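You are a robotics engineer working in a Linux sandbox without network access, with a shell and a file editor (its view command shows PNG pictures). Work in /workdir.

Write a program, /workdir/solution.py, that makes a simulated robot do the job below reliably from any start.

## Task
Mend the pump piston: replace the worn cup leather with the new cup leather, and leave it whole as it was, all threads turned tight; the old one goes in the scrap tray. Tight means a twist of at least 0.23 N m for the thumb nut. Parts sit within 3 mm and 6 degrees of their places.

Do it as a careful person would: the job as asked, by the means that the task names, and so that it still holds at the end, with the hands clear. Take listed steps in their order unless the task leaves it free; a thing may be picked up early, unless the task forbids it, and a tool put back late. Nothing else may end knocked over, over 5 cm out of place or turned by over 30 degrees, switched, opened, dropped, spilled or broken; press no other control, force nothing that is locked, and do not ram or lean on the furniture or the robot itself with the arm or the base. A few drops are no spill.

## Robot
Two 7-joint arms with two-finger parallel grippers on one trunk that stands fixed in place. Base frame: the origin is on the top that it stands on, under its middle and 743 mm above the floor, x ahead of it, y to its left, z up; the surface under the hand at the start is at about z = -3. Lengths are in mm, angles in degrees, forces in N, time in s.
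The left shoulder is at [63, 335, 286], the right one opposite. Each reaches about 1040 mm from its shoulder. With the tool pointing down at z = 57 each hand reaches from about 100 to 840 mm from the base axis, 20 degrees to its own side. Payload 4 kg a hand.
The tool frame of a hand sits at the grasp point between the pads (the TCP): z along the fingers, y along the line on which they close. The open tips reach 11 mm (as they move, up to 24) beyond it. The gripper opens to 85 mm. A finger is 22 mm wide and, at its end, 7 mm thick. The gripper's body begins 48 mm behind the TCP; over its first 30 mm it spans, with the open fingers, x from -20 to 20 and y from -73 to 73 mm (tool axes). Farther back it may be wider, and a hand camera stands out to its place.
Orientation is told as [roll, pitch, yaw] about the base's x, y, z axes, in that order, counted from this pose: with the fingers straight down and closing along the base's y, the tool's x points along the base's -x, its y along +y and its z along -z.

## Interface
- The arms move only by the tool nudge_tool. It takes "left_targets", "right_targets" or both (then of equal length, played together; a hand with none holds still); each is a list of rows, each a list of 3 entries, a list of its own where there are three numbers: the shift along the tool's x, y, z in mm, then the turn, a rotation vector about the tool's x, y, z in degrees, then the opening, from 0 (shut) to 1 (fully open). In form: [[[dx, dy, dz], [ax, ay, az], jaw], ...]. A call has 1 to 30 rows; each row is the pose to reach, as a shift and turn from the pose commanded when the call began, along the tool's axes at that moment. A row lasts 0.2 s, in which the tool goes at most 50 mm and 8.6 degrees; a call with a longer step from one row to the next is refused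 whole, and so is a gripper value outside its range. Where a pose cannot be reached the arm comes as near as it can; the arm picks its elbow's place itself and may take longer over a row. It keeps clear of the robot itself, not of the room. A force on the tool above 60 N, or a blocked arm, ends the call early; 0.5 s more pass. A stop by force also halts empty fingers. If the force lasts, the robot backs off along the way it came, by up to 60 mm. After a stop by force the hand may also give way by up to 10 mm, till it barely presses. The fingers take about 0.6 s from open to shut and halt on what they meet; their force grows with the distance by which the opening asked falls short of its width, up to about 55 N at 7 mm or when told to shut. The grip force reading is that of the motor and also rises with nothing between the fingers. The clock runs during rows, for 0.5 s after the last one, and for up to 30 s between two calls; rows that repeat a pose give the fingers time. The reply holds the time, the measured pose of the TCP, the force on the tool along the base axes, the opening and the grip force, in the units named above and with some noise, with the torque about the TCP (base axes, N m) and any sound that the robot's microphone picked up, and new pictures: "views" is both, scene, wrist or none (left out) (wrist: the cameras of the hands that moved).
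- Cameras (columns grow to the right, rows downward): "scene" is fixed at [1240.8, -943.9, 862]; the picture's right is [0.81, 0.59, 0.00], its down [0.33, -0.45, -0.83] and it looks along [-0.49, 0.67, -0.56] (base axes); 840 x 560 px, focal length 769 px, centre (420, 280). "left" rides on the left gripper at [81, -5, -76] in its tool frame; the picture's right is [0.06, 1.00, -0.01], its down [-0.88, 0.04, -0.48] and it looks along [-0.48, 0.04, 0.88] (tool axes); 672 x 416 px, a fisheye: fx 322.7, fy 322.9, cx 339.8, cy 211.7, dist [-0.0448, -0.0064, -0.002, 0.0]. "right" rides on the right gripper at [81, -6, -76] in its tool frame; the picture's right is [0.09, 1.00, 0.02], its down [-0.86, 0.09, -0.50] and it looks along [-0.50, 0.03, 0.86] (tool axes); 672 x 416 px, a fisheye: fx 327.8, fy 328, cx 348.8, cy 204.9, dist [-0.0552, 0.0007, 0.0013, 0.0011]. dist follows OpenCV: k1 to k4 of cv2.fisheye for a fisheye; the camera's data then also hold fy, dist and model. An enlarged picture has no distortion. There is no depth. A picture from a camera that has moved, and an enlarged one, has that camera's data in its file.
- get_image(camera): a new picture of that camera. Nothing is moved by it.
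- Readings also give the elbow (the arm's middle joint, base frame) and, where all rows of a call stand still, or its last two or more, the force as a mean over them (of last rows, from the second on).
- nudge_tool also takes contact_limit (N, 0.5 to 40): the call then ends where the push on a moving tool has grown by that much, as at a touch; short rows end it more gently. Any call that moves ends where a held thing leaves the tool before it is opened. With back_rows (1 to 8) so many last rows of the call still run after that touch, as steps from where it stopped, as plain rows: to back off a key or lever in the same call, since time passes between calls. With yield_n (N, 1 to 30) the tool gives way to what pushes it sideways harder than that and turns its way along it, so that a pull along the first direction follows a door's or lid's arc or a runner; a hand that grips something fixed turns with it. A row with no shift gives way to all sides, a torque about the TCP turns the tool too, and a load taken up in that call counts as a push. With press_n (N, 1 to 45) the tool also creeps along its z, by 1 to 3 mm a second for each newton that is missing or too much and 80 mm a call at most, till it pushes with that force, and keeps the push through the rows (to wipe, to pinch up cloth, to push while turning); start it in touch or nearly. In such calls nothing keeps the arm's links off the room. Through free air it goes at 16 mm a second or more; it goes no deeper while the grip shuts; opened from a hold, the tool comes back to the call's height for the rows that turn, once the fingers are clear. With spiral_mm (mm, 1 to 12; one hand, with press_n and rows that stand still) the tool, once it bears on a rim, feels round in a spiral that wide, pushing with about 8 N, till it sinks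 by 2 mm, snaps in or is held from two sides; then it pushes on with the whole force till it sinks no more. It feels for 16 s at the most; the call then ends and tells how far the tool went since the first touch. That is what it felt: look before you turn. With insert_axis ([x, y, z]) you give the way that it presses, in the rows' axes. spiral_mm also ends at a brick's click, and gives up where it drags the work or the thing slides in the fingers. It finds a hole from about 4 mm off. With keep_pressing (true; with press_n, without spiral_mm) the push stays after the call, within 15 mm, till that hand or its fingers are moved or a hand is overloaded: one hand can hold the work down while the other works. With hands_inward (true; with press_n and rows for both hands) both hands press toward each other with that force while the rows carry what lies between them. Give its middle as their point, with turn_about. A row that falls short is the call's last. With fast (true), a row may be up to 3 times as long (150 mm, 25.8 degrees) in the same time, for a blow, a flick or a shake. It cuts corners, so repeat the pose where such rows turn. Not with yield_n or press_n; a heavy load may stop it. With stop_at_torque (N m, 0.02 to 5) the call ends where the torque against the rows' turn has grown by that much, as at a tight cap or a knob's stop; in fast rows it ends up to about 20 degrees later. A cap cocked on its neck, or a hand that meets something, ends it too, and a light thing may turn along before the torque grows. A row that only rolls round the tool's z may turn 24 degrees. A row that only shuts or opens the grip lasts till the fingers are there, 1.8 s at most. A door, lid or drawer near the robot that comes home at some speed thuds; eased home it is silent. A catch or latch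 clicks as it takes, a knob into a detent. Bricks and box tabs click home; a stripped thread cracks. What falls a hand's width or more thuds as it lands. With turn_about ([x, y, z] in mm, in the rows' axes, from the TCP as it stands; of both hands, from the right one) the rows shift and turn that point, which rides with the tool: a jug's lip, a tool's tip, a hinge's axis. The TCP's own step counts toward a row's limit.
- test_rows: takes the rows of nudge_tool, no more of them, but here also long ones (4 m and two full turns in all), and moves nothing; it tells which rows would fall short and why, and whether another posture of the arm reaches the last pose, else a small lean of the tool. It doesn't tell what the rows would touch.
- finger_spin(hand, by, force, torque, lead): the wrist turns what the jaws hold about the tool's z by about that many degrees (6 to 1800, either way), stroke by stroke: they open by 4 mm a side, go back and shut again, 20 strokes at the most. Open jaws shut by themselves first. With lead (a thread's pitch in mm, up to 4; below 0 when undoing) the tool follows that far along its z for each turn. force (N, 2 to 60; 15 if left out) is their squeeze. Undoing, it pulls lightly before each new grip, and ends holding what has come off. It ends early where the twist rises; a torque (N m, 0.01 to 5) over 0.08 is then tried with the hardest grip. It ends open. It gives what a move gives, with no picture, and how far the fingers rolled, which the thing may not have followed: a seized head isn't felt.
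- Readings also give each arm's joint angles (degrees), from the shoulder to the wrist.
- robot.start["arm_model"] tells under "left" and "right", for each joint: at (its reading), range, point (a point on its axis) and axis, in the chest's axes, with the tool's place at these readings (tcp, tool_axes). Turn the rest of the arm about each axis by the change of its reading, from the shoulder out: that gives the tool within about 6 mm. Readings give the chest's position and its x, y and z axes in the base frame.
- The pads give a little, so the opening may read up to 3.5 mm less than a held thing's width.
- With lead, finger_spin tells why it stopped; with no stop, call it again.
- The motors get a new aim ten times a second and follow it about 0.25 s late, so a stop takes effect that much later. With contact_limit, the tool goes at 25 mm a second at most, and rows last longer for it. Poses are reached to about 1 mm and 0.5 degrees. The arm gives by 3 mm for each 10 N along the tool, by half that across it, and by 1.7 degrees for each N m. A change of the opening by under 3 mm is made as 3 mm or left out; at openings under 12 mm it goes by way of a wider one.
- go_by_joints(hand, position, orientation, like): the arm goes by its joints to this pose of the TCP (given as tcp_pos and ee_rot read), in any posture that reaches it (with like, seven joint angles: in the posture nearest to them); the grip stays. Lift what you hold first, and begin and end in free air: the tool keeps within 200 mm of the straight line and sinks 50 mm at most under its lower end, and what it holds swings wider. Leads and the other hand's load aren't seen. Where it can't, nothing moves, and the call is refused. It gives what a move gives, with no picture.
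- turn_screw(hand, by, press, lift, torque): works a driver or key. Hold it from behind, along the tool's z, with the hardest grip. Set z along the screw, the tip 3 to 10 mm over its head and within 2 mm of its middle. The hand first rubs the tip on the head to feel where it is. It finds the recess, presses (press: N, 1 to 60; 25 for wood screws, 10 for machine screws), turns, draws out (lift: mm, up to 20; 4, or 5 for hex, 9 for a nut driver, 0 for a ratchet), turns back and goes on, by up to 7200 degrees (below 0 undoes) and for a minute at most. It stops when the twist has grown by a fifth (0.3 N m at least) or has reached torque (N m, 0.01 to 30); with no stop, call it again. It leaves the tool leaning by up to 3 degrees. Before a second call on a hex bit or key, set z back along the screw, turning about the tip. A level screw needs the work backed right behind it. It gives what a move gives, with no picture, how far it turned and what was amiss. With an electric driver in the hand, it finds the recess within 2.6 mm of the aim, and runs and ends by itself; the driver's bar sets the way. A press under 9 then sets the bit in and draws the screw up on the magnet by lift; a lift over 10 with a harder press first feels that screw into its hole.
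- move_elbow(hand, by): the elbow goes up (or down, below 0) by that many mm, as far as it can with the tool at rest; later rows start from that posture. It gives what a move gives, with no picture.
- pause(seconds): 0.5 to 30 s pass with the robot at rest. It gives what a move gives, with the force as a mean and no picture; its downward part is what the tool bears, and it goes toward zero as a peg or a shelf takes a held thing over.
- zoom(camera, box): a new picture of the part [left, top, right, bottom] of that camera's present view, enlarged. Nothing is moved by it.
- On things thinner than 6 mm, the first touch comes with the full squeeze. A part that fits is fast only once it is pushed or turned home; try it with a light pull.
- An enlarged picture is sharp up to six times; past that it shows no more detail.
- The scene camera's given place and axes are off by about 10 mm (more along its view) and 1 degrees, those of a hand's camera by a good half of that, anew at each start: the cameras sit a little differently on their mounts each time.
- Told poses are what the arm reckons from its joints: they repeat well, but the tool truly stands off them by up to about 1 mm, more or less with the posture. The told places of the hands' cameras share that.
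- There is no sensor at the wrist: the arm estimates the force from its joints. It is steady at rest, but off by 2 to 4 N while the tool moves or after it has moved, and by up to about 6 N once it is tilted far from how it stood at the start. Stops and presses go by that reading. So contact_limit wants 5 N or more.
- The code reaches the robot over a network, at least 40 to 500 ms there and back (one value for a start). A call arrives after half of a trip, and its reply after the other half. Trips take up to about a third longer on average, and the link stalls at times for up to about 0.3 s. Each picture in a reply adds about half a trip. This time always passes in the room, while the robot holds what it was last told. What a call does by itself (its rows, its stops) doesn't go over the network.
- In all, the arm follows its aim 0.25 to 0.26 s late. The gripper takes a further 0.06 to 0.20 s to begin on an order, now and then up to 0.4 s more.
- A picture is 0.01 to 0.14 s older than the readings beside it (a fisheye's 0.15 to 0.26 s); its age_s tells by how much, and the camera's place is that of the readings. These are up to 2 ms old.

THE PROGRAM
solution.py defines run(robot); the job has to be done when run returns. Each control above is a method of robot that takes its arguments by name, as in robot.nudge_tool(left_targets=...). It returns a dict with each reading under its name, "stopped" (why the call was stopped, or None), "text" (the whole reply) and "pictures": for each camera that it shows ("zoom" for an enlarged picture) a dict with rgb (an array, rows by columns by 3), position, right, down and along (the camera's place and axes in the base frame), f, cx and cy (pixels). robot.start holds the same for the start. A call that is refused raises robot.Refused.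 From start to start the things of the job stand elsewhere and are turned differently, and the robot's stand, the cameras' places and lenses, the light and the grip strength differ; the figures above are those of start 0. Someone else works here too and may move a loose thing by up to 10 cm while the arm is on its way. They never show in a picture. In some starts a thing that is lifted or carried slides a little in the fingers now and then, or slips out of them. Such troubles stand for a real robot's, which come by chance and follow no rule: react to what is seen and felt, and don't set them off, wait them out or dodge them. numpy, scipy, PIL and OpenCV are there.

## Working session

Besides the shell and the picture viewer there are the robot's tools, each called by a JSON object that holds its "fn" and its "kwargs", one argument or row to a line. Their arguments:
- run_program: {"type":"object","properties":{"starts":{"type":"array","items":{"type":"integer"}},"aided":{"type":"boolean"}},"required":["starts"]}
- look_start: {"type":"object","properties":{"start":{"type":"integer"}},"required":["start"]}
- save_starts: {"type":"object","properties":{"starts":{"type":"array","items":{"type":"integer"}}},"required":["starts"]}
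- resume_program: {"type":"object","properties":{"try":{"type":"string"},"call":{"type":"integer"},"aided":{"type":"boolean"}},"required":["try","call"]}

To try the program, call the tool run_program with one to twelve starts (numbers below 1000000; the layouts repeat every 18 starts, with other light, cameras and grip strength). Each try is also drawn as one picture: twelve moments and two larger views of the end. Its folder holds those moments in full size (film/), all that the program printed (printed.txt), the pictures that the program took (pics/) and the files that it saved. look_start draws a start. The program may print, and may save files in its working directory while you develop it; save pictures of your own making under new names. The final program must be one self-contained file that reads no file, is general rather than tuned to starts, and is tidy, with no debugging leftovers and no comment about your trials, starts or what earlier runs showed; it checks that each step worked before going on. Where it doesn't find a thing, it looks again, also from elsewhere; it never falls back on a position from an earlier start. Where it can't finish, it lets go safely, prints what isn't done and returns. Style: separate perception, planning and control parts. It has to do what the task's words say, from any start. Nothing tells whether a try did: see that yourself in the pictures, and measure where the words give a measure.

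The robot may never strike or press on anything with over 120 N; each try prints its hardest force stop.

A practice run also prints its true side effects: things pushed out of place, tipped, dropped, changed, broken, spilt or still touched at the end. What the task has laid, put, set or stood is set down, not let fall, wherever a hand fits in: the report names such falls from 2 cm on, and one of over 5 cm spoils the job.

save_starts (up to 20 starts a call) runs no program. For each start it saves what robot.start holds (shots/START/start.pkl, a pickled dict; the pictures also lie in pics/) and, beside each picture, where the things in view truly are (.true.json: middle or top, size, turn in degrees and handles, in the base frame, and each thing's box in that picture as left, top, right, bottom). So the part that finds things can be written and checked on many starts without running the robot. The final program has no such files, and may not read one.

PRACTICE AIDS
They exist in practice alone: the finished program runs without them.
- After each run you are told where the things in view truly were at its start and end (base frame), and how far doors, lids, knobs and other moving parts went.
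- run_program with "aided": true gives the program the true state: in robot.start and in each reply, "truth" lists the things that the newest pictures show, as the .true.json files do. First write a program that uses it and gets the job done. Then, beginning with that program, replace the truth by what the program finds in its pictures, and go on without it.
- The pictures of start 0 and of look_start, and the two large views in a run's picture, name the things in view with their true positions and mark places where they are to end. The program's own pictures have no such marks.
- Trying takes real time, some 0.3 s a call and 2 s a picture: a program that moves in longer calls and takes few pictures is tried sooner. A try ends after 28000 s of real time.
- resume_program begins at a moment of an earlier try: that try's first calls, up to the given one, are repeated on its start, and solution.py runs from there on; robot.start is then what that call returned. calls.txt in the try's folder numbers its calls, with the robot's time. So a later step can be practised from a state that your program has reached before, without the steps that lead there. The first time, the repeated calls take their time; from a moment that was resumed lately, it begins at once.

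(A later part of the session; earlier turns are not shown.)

```bash
cd /workdir && cat dev/src/40_task.py
```

```text
# ======================================================================================
# The job
# ======================================================================================

PITCH = 1.45        # of the rod's thread, at scale 1
TIGHT = 0.35        # N m; 0.23 is asked for
TRIES = 16          # grips for one step
MOST_MISHAPS = 7    # in one step


class Mender:
    """The robot at the bench: looking, carrying, and the steps of the repair."""

    def __init__(self, robot):
        self.robot = robot
        self.hands = self.right, self.left = Hand(robot, "right"), Hand(robot, "left")
        self.body = robot_cloud([hand.arm for hand in self.hands])
        self.main = self.right      # the hand whose camera is calibrated
        self.bench = None
        self.parting = None         # while the holder's way has to stay free
        self.bars_at_first = self.bars = 0.0
        self.first_looks = []       # lookout poses, each with the view from there before the work
        self.mishaps = 0            # with the part in hand

    @property
    def piston(self):
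        return self.bench.piston

    @property
    def scale(self):
        return self.piston.scale

    # ---------------------------------------------------------------- moving about

    def other(self, hand):
        return self.left if hand is self.right else self.right

    def obstacles(self, hand, later=False, **options):
        """What a hand has to keep off: now, or later when the other hand is at rest."""
        other = self.other(hand)
        things = [bench_cloud(self.bench, **options)] if self.bench else []
        return np.vstack([self.body, resting_cloud(other.arm) if later else other.cloud, *things])

    def way_to(self, hand, goal):
        arm = hand.arm
        return route(arm, arm.unwound(hand.pose, hand.joints), arm.unwound(goal), hand.boxes, self.obstacles(hand),
                     sloping=hand.part is not None)

    def travel(self, hand, goal):
        if not hand.part:
            hand.raise_elbow()
        way = self.way_to(hand, goal)
        if way is None:
            raise Trouble(f"the {hand.side} hand has no free way")
        hand.move(*way, step=45, turn_step=8.4, settle=1)

    def rest(self, hand):
        if np.linalg.norm(hand.p - hand.arm.rest.p) > 20:
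            self.travel(hand, hand.arm.rest)

    def choose(self, hand, poses, lift, at, liked=None):
        """The best of some poses for working at a place."""
        pose = roomiest(hand.arm, poses, lift, hand.boxes, self.obstacles(hand, but=at), liked)
        if pose is None:
            raise Trouble(f"the {hand.side} hand has no room or reach there")
        return pose

    # ---------------------------------------------------------------- looking

    def visits(self, poses):
        """Take the main hand to each of the poses that is free, in turn."""
        hand = self.main
        self.rest(self.other(hand))
        for pose in poses:
            if hand.arm.reaches(pose) and gap(pose, hand.boxes, self.obstacles(hand)) > 15 and self.way_to(hand, pose):
                self.travel(hand, pose)
                yield pose

    def wide_views(self, targets, height, turns=(0, -90, 90)):
        """Pictures of some places from above, each taken into the bench's map."""
        for turned, target in itertools.product(turns, targets):
            for _ in self.visits([lookout(self.main.arm, target, turned, height)]):
                view = self.main.look()
                self.bench.take_in(view)
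                yield view

    def all_round(self, radius):
        return [self.piston.foot + radius * level(angle) for angle in range(0, 360, 60)]

    def get_ready(self):
        for hand in self.hands:
            start = hand.arm.unwound(hand.pose, hand.joints)
            hand.go(start, Pose(at_height(start.p, HIGH), start.heading), hand.arm.rest, step=45)
            if np.abs(hand.joints - hand.arm.posture(hand.arm.rest)).max() > 15:
                hand.swing_to(hand.arm.rest)

    def survey(self):
        """Find the piston, calibrate a hand camera on it, and map the table."""
        scene = View.of(self.robot.get_image(camera="scene")["pictures"]["scene"])
        for guess in likely_pistons(scene, Piston(np.array([400.0, 0.0, -3.0])), 550)[:4]:
            sightings, looks = self.look_from_afar(guess)
            if len(sightings) >= 2:
                break
        else:
            raise Trouble("the piston is not to be seen")
        error, piston = calibrated(sightings, finely=False)
        self.bench = Bench(piston, [view.corrected(error) for _, view in looks])
        near = self.look_from_near()
        self.main.camera_error, piston = calibrated(sightings + near)
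        self.first_looks = [(pose, view.corrected(self.main.camera_error)) for pose, view in looks]
        self.bench = Bench(piston, [view for _, view in self.first_looks])
        sidelong = [view.corrected(self.main.camera_error) for view, _ in near if apart(view.eye, piston.foot) > 60]
        waves = [bars_wave(view.past(piston.seated(NUT)), piston.seated(CAGE)) for view in sidelong]
        self.bars_at_first = self.bars = np.angle(sum(waves), deg=True) / 4
        self.find_tray(self.bench.tray or tray_in(scene, guess))
        self.find(NEW)

    def look_from_afar(self, guess):
        """Sightings of the piston near a guess, and wide views, from high up on all sides."""
        sightings, looks = [], []
        able = [hand for hand in self.hands if hand.arm.reaches(Pose(guess.foot + 40 * UP, hand.arm.azimuth(guess.foot)))
                and apart(guess.foot, hand.arm.shoulder) > 280]
        self.main = (able or self.hands)[0]
        for pose in self.visits(lookout(self.main.arm, guess.foot, turned, HIGH) for turned in (-135, -45, 45, 135, 90, 0, -90)):
            looks.append((pose, self.main.look()))
            view = self.main.look(guess.top - 30 * UP, 110)
            sightings += [(view, seen) for seen in [piston_in(view, guess, 60)] if seen]
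            if len(looks) >= 4 and len(sightings) != 1:
                break
        return sightings, looks

    def look_from_near(self):
        """Sightings of the piston from as near as the hand will work on it."""
        hand, sightings = self.main, []
        poses = [Pose(self.piston.top, hand.arm.azimuth(self.piston.foot) + turned * hand.arm.sense, tilt)
                 for turned, tilt in ((110, 0), (80, 40), (0, 0), (-100, 0), (-80, 40), (-50, 0), (50, 0))]
        for _ in self.visits(pose.shifted(-30 * pose.axes[:, 2]) for pose in poses):
            view = hand.look(self.piston.top - 20 * UP)
            sightings += [(view, seen) for seen in [piston_in(view, self.piston, 20)] if seen]
            if len(sightings) == 4:
                break
        if len(sightings) < 3:
            raise Trouble("the piston does not show clearly from near")
        return sightings

    def find_tray(self, guess):
        known = self.bench.tray
        for targets in [guess.p] if guess else [], self.all_round(260):
            for _ in self.wide_views(targets, 330):
                if self.bench.tray is not known:
                    return
        raise Trouble("the scrap tray is not to be seen")

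    def find(self, part):
        """Look for a part where it was last, then on the rod, then all over the table."""
        last = self.bench.places.get(part)
        if last and not self.bench.on_rod(part) and self.seen_near(part, last):
            return
        self.bench.places.pop(part, None)
        if self.mishaps and self.seen_on_rod(part):
            return
        tried = []
        for guess in self.guesses(part, changes=bool(last or self.mishaps)):
            if all(apart(guess.middle, other) > 15 for other in tried):
                tried.append(guess.middle)
                if self.seen_near(part, guess):
                    return
        raise Trouble(f"the {part.name} is not to be seen")

    def guesses(self, part, changes):
        """Look about for a part: by what has changed since the first look, then by its outline."""
        for pose, before in self.first_looks if changes else ():
            for _ in self.visits([pose]):
                for spot in self.bench.changed_spots(before, self.main.look(), part)[:3]:
                    yield part.solid(at_height(spot, self.piston.table), self.scale)
        for view in self.wide_views([self.piston.foot, *self.all_round(170)], 240, turns=(0, -90)):
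            yield from self.bench.likely_places(view, part)[:2]

    def seen_near(self, part, guess):
        """Look closely at a place on the table, and note the part if it is there, however it lies."""
        self.bench.place(part, guess)
        views = self.close_views(part, guess)
        first = next(views, None)
        solid = first and guess.lean < 1 and part_in(first, part, guess, 12, 2)
        if first and (self.mishaps or not solid or clearness(first, solid) < 0.7):
            both = [first, *views]
            solid = lying(both, guess, self.bench.floors(guess.middle, 30), 22)
            solid = levelled(part, solid) if any(part.shows_as(view, solid) for view in both) else None
        del self.bench.places[part]
        if solid:
            self.bench.place(part, solid)
            if part is CAGE and solid.lean < 1:
                self.note_bars(first, solid)
        return bool(solid)

    def close_views(self, part, guess):
        """Enlarged pictures of a guessed place from close by, the second at right angles to the first."""
        hand, liked = self.main, None
        self.rest(self.other(hand))
        hand.opening = self.scale * part.width + part.spread
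        cloud = self.obstacles(hand, but=guess.middle)
        upright = part.solid(at_height(guess.middle, guess.lowest), self.scale)
        cover = [self.piston.stand, self.piston.rod] + [solid for solid in self.bench.places.values() if solid is not guess]
        for _ in range(2):
            heights = (45 + 30 * (self.mishaps > 0), 125)
            options = ([pose.raised(height) for pose in poses]
                       for height in heights for poses in grip_choices(part, upright, self.scale))
            pose = next(filter(None, (roomiest(hand.arm, poses, 30, hand.boxes, cloud, liked) for poses in options)), None)
            if pose is None:
                return
            self.travel(hand, pose)
            liked = pose.heading + 90
            yield hand.look(guess.middle, max(guess.radius, guess.height / 2) + 30).past(*cover)

    def note_bars(self, view, cage):
        """Correct the reckoned bearing of the cage's bars if a picture shows that it was turned."""
        seen = np.angle(bars_wave(view, cage), deg=True) / 4
        if self.mishaps or abs(wrap(seen - self.bars, 90)) > 5:
            self.bars = seen

    def seen_on_rod(self, part):
        """Look at the rod from two sides, and note the part if it is there."""
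        hand, rod, seated = self.main, self.piston.rod, self.piston.seated(part)
        hand.opening = max(hand.opening, 50)
        azimuth = hand.arm.azimuth(rod.foot)
        for _ in self.visits(Pose(self.piston.top + 45 * UP, azimuth + turned) for turned in (0, 90)):
            solid = part_in(hand.look(seated.middle).past(rod), part, seated, 2, 8)
            if solid and apart(solid.foot, rod.foot) < 4:
                self.bench.place(part, solid)
                return True
        return False

    # ---------------------------------------------------------------- taking

    def take(self, part, wanted):
        """Grip a part, with the wanted hand if that can, and lift it clear; gives the hand."""
        if self.mishaps or not self.bench.on_rod(part):
            self.find(part)
        solid, on_rod = self.bench.places[part], self.bench.on_rod(part)
        if part is FOLLOWER and on_rod and self.bench.on_rod(WORN):
            return self.part_from_leather()
        lift = self.piston.top[2] - solid.foot[2] + 15 if on_rod else 35
        liked = self.main.pose.heading + 90 + 50 * self.mishaps if self.mishaps or not (on_rod or part.tilt) else None
        boxes = hand_boxes(grip_width(part, solid, self.scale) + part.spread)
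        for hand in wanted, self.other(wanted):
            cloud = self.obstacles(hand, later=True, but=solid.middle)
            for poses in grip_choices(part, solid, self.scale)[:1 if on_rod else None]:
                for pose in ranked(hand.arm, poses, lift, boxes, cloud, liked):
                    self.rest(self.other(hand))
                    self.grip(hand, part, pose, lift)
                    if part is NUT and on_rod:
                        self.unscrew(hand)
                    self.lift_clear(hand)
                    return hand
        raise Trouble("no hand has room to grip it")

    def grip(self, hand, part, pose, lift):
        width = grip_width(part, self.bench.places[part], self.scale)
        hand.opening = width + part.spread
        self.travel(hand, pose.raised(lift))
        hand.move(pose.raised(25), step=20)
        hand.go(pose, step=5, settle=1, contact_limit=8)
        if hand.p[2] > pose.p[2] + 3:
            raise Trouble("the fingers met something on their way down")
        hand.set_opening(width - part.squeeze)
        if not hand.grips or abs(hand.width - width + 1.5) > 4:
            raise Trouble(f"the fingers closed to {hand.width:.0f} mm instead of {width:.0f}")
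        hand.part, hand.load = part, in_tool(self.bench.places.pop(part), hand.p, hand.axes)
        self.bars -= hand.pose.heading * (part is CAGE)

    def lift_clear(self, hand):
        foot = hand.carried.foot
        rise = self.piston.top[2] + 15 - foot[2] if apart(foot, self.piston.foot) < 15 else 25
        hand.move(hand.pose.raised(max(rise, 0)), step=8, settle=1)

    def unscrew(self, hand):
        """Turn the gripped nut stroke by stroke, till a light pull brings it along."""
        middle, pose = hand.arm.azimuth(hand.p), hand.pose
        for _ in range(20):
            hand.set_opening(self.scale * NUT.width + 9)
            hand.spin(middle, -120, pose.p[2])
            hand.set_opening(0)
            pose = pose.raised(self.scale * PITCH * 240 / 360)
            hand.spin(middle, 120, pose.p[2], stop_at_torque=1.2, bound=True)
            if not hand.grips:
                raise Trouble("the nut left the fingers")
            if hand.carried.foot[2] > self.piston.top[2] - 6.5 * self.scale and hand.comes_along(3):
                return
        raise Trouble("the nut does not come off")

    def part_from_leather(self):
        """Draw the follower out of the worn leather with the left hand while the right holds that back."""
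        holder, puller = self.right, self.left
        plan = self.plan_parting()
        self.rest(puller)
        holder.opening = 80
        self.rest(holder)
        holder.swing_to(plan.way[0], bend=-1)
        holder.move(*plan.way[1:], settle=1)
        self.grip(puller, FOLLOWER, plan.pull, self.scale * 80 + 15)
        for squeeze in (6, 10, 16):
            puller.move(replace(puller.pose, p=at_height(puller.p, plan.pull.p[2] + plan.LIFT)), step=5, settle=1)
            holder.go(plan.hold, step=5, contact_limit=10)
            if np.linalg.norm(holder.p - plan.hold.p) > 5:
                raise Trouble("the holding hand met something")
            holder.set_opening(self.scale * WORN.width - squeeze)
            clung = holder.grips
            puller.move(puller.pose.raised(25), step=3, settle=2, bound=True)
            parted = holder.grips or not clung
            if holder.grips:
                holder.go(plan.lowered, step=5, contact_limit=10)
            holder.set_opening(80)
            holder.move(plan.way[-1], step=15)
            if parted:
                self.lift_clear(puller)
                return puller
        raise Trouble("the worn leather does not come off the follower")

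    def plan_parting(self):
        cloud = np.vstack([self.body, bench_cloud(self.bench, but=self.piston.foot, past_edge=False)])
        self.parting = planned_parting(self.right.arm, self.left.arm, self.piston, cloud)
        return self.parting

    def withdraw_holder(self):
        """Take the right hand back up the holder's way, if it is there, and straighten its wrist."""
        holder = self.right
        if self.parting and holder.pose.tilt > 60:
            holder.set_opening(80)
            holder.move(self.parting.way[-1], step=15)
            self.rest(self.left)
            holder.move(*self.parting.way[::-1])
            holder.swing_to(holder.arm.rest)

    # ---------------------------------------------------------------- putting

    def park(self, hand):
        """Set the held part down on a free spot, upright if it can be, so that it is easy to take again."""
        part, load, taker = hand.part, hand.load, self.hand_for(hand.part)
        cloud, later = self.obstacles(hand), self.obstacles(taker, later=True)
        for spot in parking_spots(self.bench, load, cloud, hand.p):
            if self.parting and self.parting.room(cloud_of(part.solid(spot, self.scale))) < 20:
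                continue
            poses = placings(load, spot, resting_tilt(part, load))
            for pose in ranked(hand.arm, poses, 25, hand.boxes, cloud, hand.pose.heading):
                solid = settled(load.moved(pose.p, pose.axes))
                boxes = hand_boxes(grip_width(part, solid, self.scale) + part.spread)
                if (roomiest(taker.arm, grip_choices(part, solid, self.scale)[0], 60, boxes, later)
                        and self.way_to(hand, pose.raised(25))):
                    self.set_down(hand, pose, 25, 14)
                    return
                if abs(solid.axis[2]) == 1:
                    break
        raise Trouble("there is no free spot on the table")

    def set_down(self, hand, pose, lift, leeway, spread=14):
        """Come down to a pose by touch and let go, unless the part lands too high."""
        self.travel(hand, pose.raised(lift))
        if not hand.go(pose.raised(6), step=5, contact_limit=8):
            hand.go(pose.raised(-7), step=2, contact_limit=6)
        hand.check_hold()
        if hand.p[2] > pose.p[2] + leeway:
            raise Trouble("something is in the way under it")
        self.release(hand, lift + 10, spread)

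    def release(self, hand, lift, spread):
        part, solid = hand.part, hand.carried
        self.bars += hand.pose.heading * (part is CAGE)
        hand.set_opening(hand.width + spread)
        hand.part = hand.load = None
        self.bench.place(part, settled(solid))
        hand.move(hand.pose.raised(lift), step=15)

    def scrap(self, hand):
        """Lay the held leather in the tray, and see that it lies there."""
        tray = self.bench.tray
        poses = placings(hand.load, tray.p, resting_tilt(WORN, hand.load))
        crosswise = tray.heading + 90 * (tray.size[0] > tray.size[1])
        self.set_down(hand, self.choose(hand, poses, 55, tray.p, crosswise), 45, 16, spread=7)
        self.find_tray(tray)
        if not self.in_tray(WORN):
            raise Trouble("it does not lie in the tray")

    def in_tray(self, part):
        guess = self.bench.places[part]
        solid = part_in(self.main.look(guess.middle, 80), part, guess, 25, 6)
        return solid is not None and self.bench.tray.inset(solid.foot) > solid.radius - 5

    def over_rod(self, hand):
        """Hold the part just over the rod; gives the pose at which it would be seated."""
        seated, headings = self.piston.seated(hand.part), HEADINGS
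        if hand.part is CAGE:
            headings = self.bars_at_first - self.bars + np.arange(0, 360, 90)
        drop = self.piston.top[2] - seated.foot[2]
        pose = self.choose(hand, placings(hand.load, seated.foot, upright_tilt(hand.load), headings), drop + 15, seated.foot)
        self.travel(hand, pose.raised(drop + 15))
        self.check_load(hand)
        hand.home_in(pose.raised(drop + 5))
        return pose

    def check_load(self, hand):
        """See that the held part has not slid in the fingers. After mishaps, touch alone decides."""
        expected = hand.carried
        view = hand.look(expected.middle, expected.radius + 25)
        seen = part_in(view, hand.part, expected, 5, 4)
        slid = seen is None or np.linalg.norm(np.cross(seen.foot - expected.foot, unit(expected.middle - view.eye))) > 3
        if slid and self.mishaps < 2:
            raise Trouble("it has slid in the fingers")
        return seen

    def thread(self, hand):
        """Slide the held part down the rod onto its seat, and see that it sits there."""
        part = hand.part
        seat = self.over_rod(hand).p[2]
        above = hand.p[2]
        hand.lower_to(seat - 6, step=4, contact_limit=10)
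        if hand.p[2] > above - 10:
            hand.feel_for_hole()
            hand.lower_to(seat - 6, step=4, contact_limit=10)
        if hand.p[2] > seat + 8:
            raise Trouble("it does not go down the rod")
        self.release(hand, max(above - hand.p[2], 0) + 12, part.spread)
        self.check_seated(part)

    def check_seated(self, part):
        if not self.seen_on_rod(part) or abs(self.bench.places[part].foot[2] - self.piston.seated(part).foot[2]) > 4:
            raise Trouble("it does not show on its seat")

    def screw_on(self, hand):
        """Start the held nut on its thread, run it down and tighten it."""
        seat = self.over_rod(hand).p[2]
        above, middle, pitch = hand.p[2], hand.arm.azimuth(hand.p), self.scale * PITCH
        hand.lower_to(seat, step=2, contact_limit=6)
        if hand.p[2] > above - 7:
            hand.feel_for_hole()
        z = hand.p[2] - 1
        for _ in range(6):
            z -= pitch * (wrap(hand.pose.heading - middle) + 120) / 360
            hand.spin(middle, -120, z, stop_at_torque=0.5, bound=True)
            hand.check_hold()
            hand.set_opening(self.scale * NUT.width + 9)
            hand.spin(middle, 120, z)
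            hand.set_opening(0)
        tight = False
        for _ in range(4):
            reply = hand.call("finger_spin", by=1800, force=30, lead=pitch, torque=TIGHT)
            tight = "rose to the torque asked for" in (reply["stopped"] or "")
            if tight:
                break
        self.release(hand, 35, NUT.spread)
        if not tight:
            raise Trouble("it does not get tight")
        self.check_seated(NUT)

    # ---------------------------------------------------------------- the steps

    def bring(self, part, put):
        """Take a part and put it somewhere; after a mishap, look for it and try again."""
        self.mishaps = 0
        for _ in range(TRIES):
            try:
                if part is WORN:
                    self.find_tray(self.bench.tray)
                wanted = self.hand_for(part)
                hand = self.take(part, wanted)
                done = is_ready(part, hand.load, self.scale) and (hand is wanted or put == self.park)
                (put if done else self.park)(hand)
                self.withdraw_holder()
                if done:
                    return
            except (Trouble, self.robot.Refused) as trouble:
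                print(f"{part.name}: {trouble}")
                self.mishaps += 1
                self.free_hands()
                if self.mishaps == MOST_MISHAPS:
                    break
        raise Trouble(f"the tries with the {part.name} failed")

    def hand_for(self, part):
        """The hand that is to take a part to its final place."""
        poses = grip_choices(WORN, WORN.solid(self.bench.tray.p, self.scale), self.scale)[0]
        if part is WORN and not roomiest(self.main.arm, poses, 55, hand_boxes(70), self.body):
            return self.other(self.main)
        return self.main

    def free_hands(self):
        """Stand what a hand still holds on the table, and draw empty fingers up out of the work."""
        for hand in self.hands[::-1]:
            if hand.pose.tilt > 60:
                continue
            if hand.part and hand.grips:
                try:
                    self.lift_clear(hand)
                    self.park(hand)
                    continue
                except Trouble:
                    hand.lower_to(self.piston.table, step=4, contact_limit=8)
            hand.part = hand.load = None
            hand.set_opening(max(hand.width, 20) + 10)
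            hand.go(hand.pose.raised(max(self.piston.top[2] + 45 - hand.p[2], 0)), step=15)
        self.withdraw_holder()

    def mend(self):
        """Do the repair; gives what is left undone, and why."""
        steps = [(f"take off the {part.name}", part, self.park) for part in STACK[::-1]]
        steps += [("lay the worn cup leather in the scrap tray", WORN, self.scrap)]
        steps += [(f"fit the {part.name}", part, self.thread) for part in (NEW, *STACK[:-1])]
        steps += [("screw the thumb nut tight", NUT, self.screw_on)]
        try:
            self.get_ready()
            self.survey()
            self.plan_parting()
            while steps:
                _, part, put = steps[0]
                self.bring(part, put)
                steps.pop(0)
                if part is FOLLOWER:
                    self.parting = None
        except (Trouble, self.robot.Refused) as trouble:
            print(f"Stopped: {trouble}. Not done: {'; '.join(name for name, _, _ in steps)}.")
        else:
            print("The piston is mended.")
        for hand in self.hands:
            try:
                self.rest(hand)
            except (Trouble, self.robot.Refused) as trouble:
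                print(f"The {hand.side} hand stays where it is: {trouble}.")


def run(robot):
    Mender(robot).mend()
```

```bash
cd /workdir && cat dev/log.py dev/drop.py dev/spy.py dev/mk.sh dev/ed.py dev/off.py dev/ev.sh dev/ctx.sh; ls runs | tail -40
```

```text
def _wrap(name):
    f=getattr(Mender,name)
    def g(self,*a,**k):
        part=next((x for x in a if isinstance(x,Part)),None) or next((x.part for x in a if isinstance(x,Hand)),None)
        old=self.robot.tag; self.robot.tag=name+' '+(part.name if part else ''); print('#>',self.robot.tag,'call',self.robot.n,'cpu',int(time.process_time()))
        try: r=f(self,*a,**k)
        finally: self.robot.tag=old
        def err(s):
            t=self.robot.T.get(part.name)
            return t and 'err %s yaw %s tilt %s/%.0f'%(s.middle-t['centre'],t['yaw'],t['tilt'],s.lean)
        if name in('seen_near','seen_on_rod'): print('#<',name,part.name,r,r and self.bench.places[part].foot,r and err(self.bench.places[part]),r and name=='seen_on_rod' and self.bench.places[part].foot-self.piston.seated(part).foot)
        if name=='check_load': print('#< load',part.name,'seen-exp',r and r.foot-a[0].carried.foot,'exp-true',err(a[0].carried))
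        if name=='survey': print('#< survey',self.main.side,self.piston,self.main.camera_error,self.bench.tray,self.bars)
        return r
    setattr(Mender,name,g)
for _n in 'survey look_from_afar look_from_near find_tray find seen_near seen_on_rod grip unscrew part_from_leather park scrap in_tray check_load thread screw_on bring free_hands'.split():
    if hasattr(Mender,_n): _wrap(_n)
_part_in=part_in
def part_in(view,part,guess,*a,**k):
    r=_part_in(view,part,guess,*a,**k); s=r or located(view,guess,*a,**k)
    print('#  part_in',part.name,'OK' if r else 'NO',s.foot-guess.foot,'clear %.2f'%clearness(view,s),'hue','%.2f %.2f'%tuple(hue_of(view,s)),'lean %.0f'%angle_between(s.axis,guess.axis))
    return r
_lying=lying
def lying(views,*a):
    t=time.process_time(); s=_lying(views,*a); print('#  lying',s.middle,'lean %.0f toward %.0f'%(s.lean,bearing(s.axis)),['%.2f'%clearness(v,s) for v in views],'hue %.2f %.2f'%tuple(hue_of(views[0],s)),'cpu %.0f'%(time.process_time()-t)); return s
def run(robot):
    import traceback,builtins
    said=[]
    def pr(*a,**k):
        if len(a)==1 and isinstance(a[0],str) and a[0][:1] not in '# .': said.append(a[0][:130]); builtins.print('#!',*a)
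        else: builtins.print(*a,**k)
    globals()['print']=pr
    try: Mender(Spy(robot)).mend()
    except Exception: builtins.print(traceback.format_exc()); said.append(traceback.format_exc()[-400:])
    builtins.print(' '*2200); builtins.print(' | '.join(said)[-400:])


# Development harness: lets parts fall on purpose, so that the recovery can be tested.
_travel=Mender.travel; _dropped={}; _rng=[]
def _dtravel(self,hand,goal):
    if not _rng: _rng.append(np.random.default_rng(int(abs(self.robot.start['right_tcp_pos'][0])*10+self.robot.start['pictures']['scene']['f']*100)+SEED))
    g=_rng[0]; part=hand.part
    if part and part not in _dropped and len(_dropped)<DROPS and max(goal.p[2],hand.p[2])>110 and g.random()<CHANCE.get(part.name,.2):
        _dropped[part]=1; top=goal if goal.p[2]>hand.p[2] else hand.pose; low=hand.pose if top is goal else goal
        P=top.shifted(level(bearing(low.p-top.p))*g.uniform(0,110))
        _travel(self,hand,P); hand.move(replace(P.raised(8),tilt=P.tilt+g.uniform(-15,15)))
        print('#DROP',part.name,apart(hand.p,self.piston.foot)); hand.set_opening(80); hand.go(hand.pose.raised(15)); hand.set_opening(0); hand.check_hold()
    _travel(self,hand,goal)
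Mender.travel=_dtravel
SEED,DROPS,CHANCE=0,4,{'thumb nut':.4,'valve cage':.4,'brass follower':.4,'new cup leather':.7,'worn cup leather':.4}
MOST_MISHAPS=3
import pickle,time
np.set_printoptions(precision=1,suppress=True,linewidth=200)
SKIP=('clock','chest','_tcp_pos','_ee_rot','_force','_mean force','_wrist_torque','_width','_grip_force','_joint angles','_elbow','joints allow','head pan','stopped')
class Spy:
    def __init__(s,robot):
        s.r=robot; s.start=robot.start; s.Refused=robot.Refused; s.T={t['name']:t for t in robot.start.get('truth') or []}; s.meta=[]; s.tag=''; s.last=robot.start; s.t0=time.time(); s.n=0; s.keep('start',robot.start)
    def keep(s,name,r):
        with open('replies.pkl','ab') as f: pickle.dump((name,dict(r,pictures={c:{k:v for k,v in p.items() if k!='rgb'} for c,p in (r.get('pictures') or {}).items()})),f)
    def __getattr__(s,name):
        def f(**kw):
            s.n+=1
            try: r=getattr(s.r,name)(**kw)
            except s.Refused as e: s.keep(name,dict(refused=str(e))); raise
            s.keep(name,r)
            for t in r.get('truth') or []: s.T.setdefault(t['name'],{}).update(t)
            if 'clock' in r and 'left_width' in r and name not in('get_image','zoom'):
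                s.last=r
                side=kw.get('hand') or ('left' if 'left_targets' in kw else 'right'); g=lambda k:r.get(side+'_'+k)
                extra=[l for l in r['text'].split('\n') if not any(k in l.split(':')[0] for k in SKIP)]
                print(' ',name[:6],r['clock'],int(time.time()-s.t0),side[0],g('tcp_pos'),g('ee_rot'),'F',g('mean force') or g('force'),'T',g('wrist_torque')[2],'w',g('width'),g('grip_force'),'j',np.round(g('joint angles')).astype(int).tolist(),(r['stopped'] or '')[:110],extra or '')
            for c,p in (r.get('pictures') or {}).items():
                s.meta.append(dict(tag=s.tag,cam=kw.get('camera',c),kind=c,pic={k:v for k,v in p.items() if k!='rgb'},truth=r.get('truth'),read={k:v for k,v in s.last.items() if 'tcp' in k or 'rot' in k or 'width' in k}))
                pickle.dump(s.meta,open('meta.pkl','wb'))
            return r
        return f
#!/bin/bash
cd /workdir; cat dev/src/*.py dev/spy.py "$@" > solution.py; python -c "import runpy;runpy.run_path('solution.py')['run']"
def sub(p,*pairs):
    p='/workdir/dev/src/'+p; s=open(p).read()
    for a,b in pairs:
        assert s.count(a)==1,(p,a,s.count(a)); s=s.replace(a,b)
    open(p,'w').write(s)
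def cut(p,a,b,new):
    p='/workdir/dev/src/'+p; s=open(p).read(); i=s.index(a); j=s.index(b,i+1) if b else len(s); open(p,'w').write(s[:i]+new+s[j:])
import glob,pickle,sys,time
exec(''.join(open(f).read() for f in sorted(glob.glob('/workdir/dev/src/*.py'))))
np.set_printoptions(precision=2,suppress=True,linewidth=200)
def load(run):
    m=pickle.load(open(f'/workdir/runs/{run}/meta.pkl','rb')); f=sorted(glob.glob(f'/workdir/runs/{run}/pics/*.png'),key=lambda x:int(x.split('/')[-1].split('_')[0]))[3:]
    for x,p in zip(m,f):
        x['file']=p; x['T']={t['name']:t for t in (x['truth'] or [])[::-1]}
    return m
def view(x):
    pic=dict(x['pic'],rgb=cv2.imread(x['file'])[...,::-1].copy()); s=x['cam']; r=x['read']
    hand=None if s=='scene' else (np.array(r[s+'_tcp_pos']),Rotation.from_euler('xyz',r[s+'_ee_rot'],degrees=True).as_matrix()@TOOL_DOWN,r[s+'_width'])
    return View.of(pic,hand)
def draw(v,*solids,k=1,im=None):
    if im is None: im=cv2.resize(v.picture['rgb'][...,::-1].copy(),None,fx=k,fy=k,interpolation=cv2.INTER_CUBIC)
    for s in solids:
        p,n,_=shown_outline(v,s,1.5)
        for q in v.project(p): cv2.circle(im,tuple(np.int32(((q+.5)*k-.5)*16)),12,(255,255,0),-1,cv2.LINE_AA,4)
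    return im
def mont(ims,cols,w,out='/tmp/m.png'):
    ims=[cv2.resize(i,(w,int(i.shape[0]*w/i.shape[1])),interpolation=cv2.INTER_AREA) for i in ims]; h=max(i.shape[0] for i in ims)
    M=np.zeros((h*((len(ims)-1)//cols+1),w*cols,3),np.uint8)
    for k,i in enumerate(ims): M[k//cols*h:k//cols*h+i.shape[0],k%cols*w:k%cols*w+w]=i
    cv2.imwrite(out,M)
import json
def shot(n):
    st=pickle.load(open(f'/workdir/shots/{n}/start.pkl','rb')); T={}
    for f in glob.glob(f'/workdir/shots/{n}/**/*.true.json',recursive=True):
        j=json.load(open(f))
        for t in (j if isinstance(j,list) else j['things']): T.setdefault(t['name'],{}).update(t)
    V={c:View.of(p,None if c=='scene' else (np.array(st[c+'_tcp_pos']),Rotation.from_euler('xyz',st[c+'_ee_rot'],degrees=True).as_matrix()@TOOL_DOWN,85.)) for c,p in st['pictures'].items()}
    return st,V,T
SHOTS=list(range(20))+[31,49,67,85]

class End(BaseException): pass
class Replay:
    class Refused(Exception): pass
    def __init__(s,run,upto=10**9):
        s.R=[]; s.n=0; s.upto=upto; f=open(f'/workdir/runs/{run}/replies.pkl','rb'); s.T={}
        while True:
            try: s.R.append(pickle.load(f))
            except EOFError: break
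        files=sorted(glob.glob(f'/workdir/runs/{run}/pics/*.png'),key=lambda x:int(x.split('/')[-1].split('_')[0]))
        for _,r in s.R:
            for c,p in r['pictures'].items():
                p['file']=next(x for x in files if c in x.split('/')[-1] or c=='zoom'); files.remove(p['file'])
        s.start=s.get(0)
    def get(s,k):
        r=s.R[k][1]
        for t in r.get('truth') or []: s.T.setdefault(t['name'],{}).update(t)
        if 'refused' in r: raise s.Refused(r['refused'])
        return dict(r,pictures={c:dict(p,rgb=cv2.imread(p['file'])[...,::-1].copy()) for c,p in r['pictures'].items()})
    def __getattr__(s,name):
        def f(**kw):
            s.n+=1
            if s.n>s.upto or s.n>=len(s.R): raise End()
            if s.R[s.n][0]!=name: print('diverged at',s.n,name,s.R[s.n][0]); raise End()
            return s.get(s.n)
        return f
def replay(run,upto=10**9):
    M=Mender(Replay(run,upto))
    try: M.mend()
    except End: pass
    return M
def hmap(h,foot,marks=()):
    im=cv2.applyColorMap(np.uint8(np.sqrt(h/300)*255),cv2.COLORMAP_JET); im=cv2.resize(im,None,fx=6,fy=6,interpolation=cv2.INTER_NEAREST)
    for p,r in marks: cv2.circle(im,tuple(np.int32((np.array(p[:2])-foot[:2]+525)*.6)),int(r*.6),(255,255,255),1)
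    return im[::-1].copy()
#!/bin/bash
# ev.sh run from-pattern lines
sed -n "/$2/,\$p" /workdir/runs/$1/printed.txt | grep -E '^#(<|  lying|!|DROP|> (park|scrap|thread|screw|grip))' | sed -E 's/array//g; s/ False//g; s/ cpu [0-9]+//; s/ +/ /g; s/ cup leather//g; s/(valve|brass|thumb) //g' | cut -c1-${W:-130} | head -${3:-30}
#!/bin/bash
# ctx.sh run pattern before after max
grep -n -m${5:-3} -B${3:-5} -A${4:-2} -- "$2" /workdir/runs/$1/printed.txt | sed -E 's/ +nudge_//; s/ T -?[0-9.]+//; s/, /,/g' | cut -c1-${W:-250}
012_start1
012_start3
013_start1
014_start1
015_start10
015_start13
015_start2
015_start3
015_start5
015_start7
016_start4
016_start8
016_start9
017_start0
017_start1
017_start10
017_start11
017_start12
017_start13
017_start14
017_start15
017_start2
017_start3
017_start6
017_start7
018_start13
018_start15
019_start12
019_start2
019_start3
019_start6
019_start7
020_start13
020_start2
021_start13
021_start2
021_start7
022_start13
022_start4
022_start9
```

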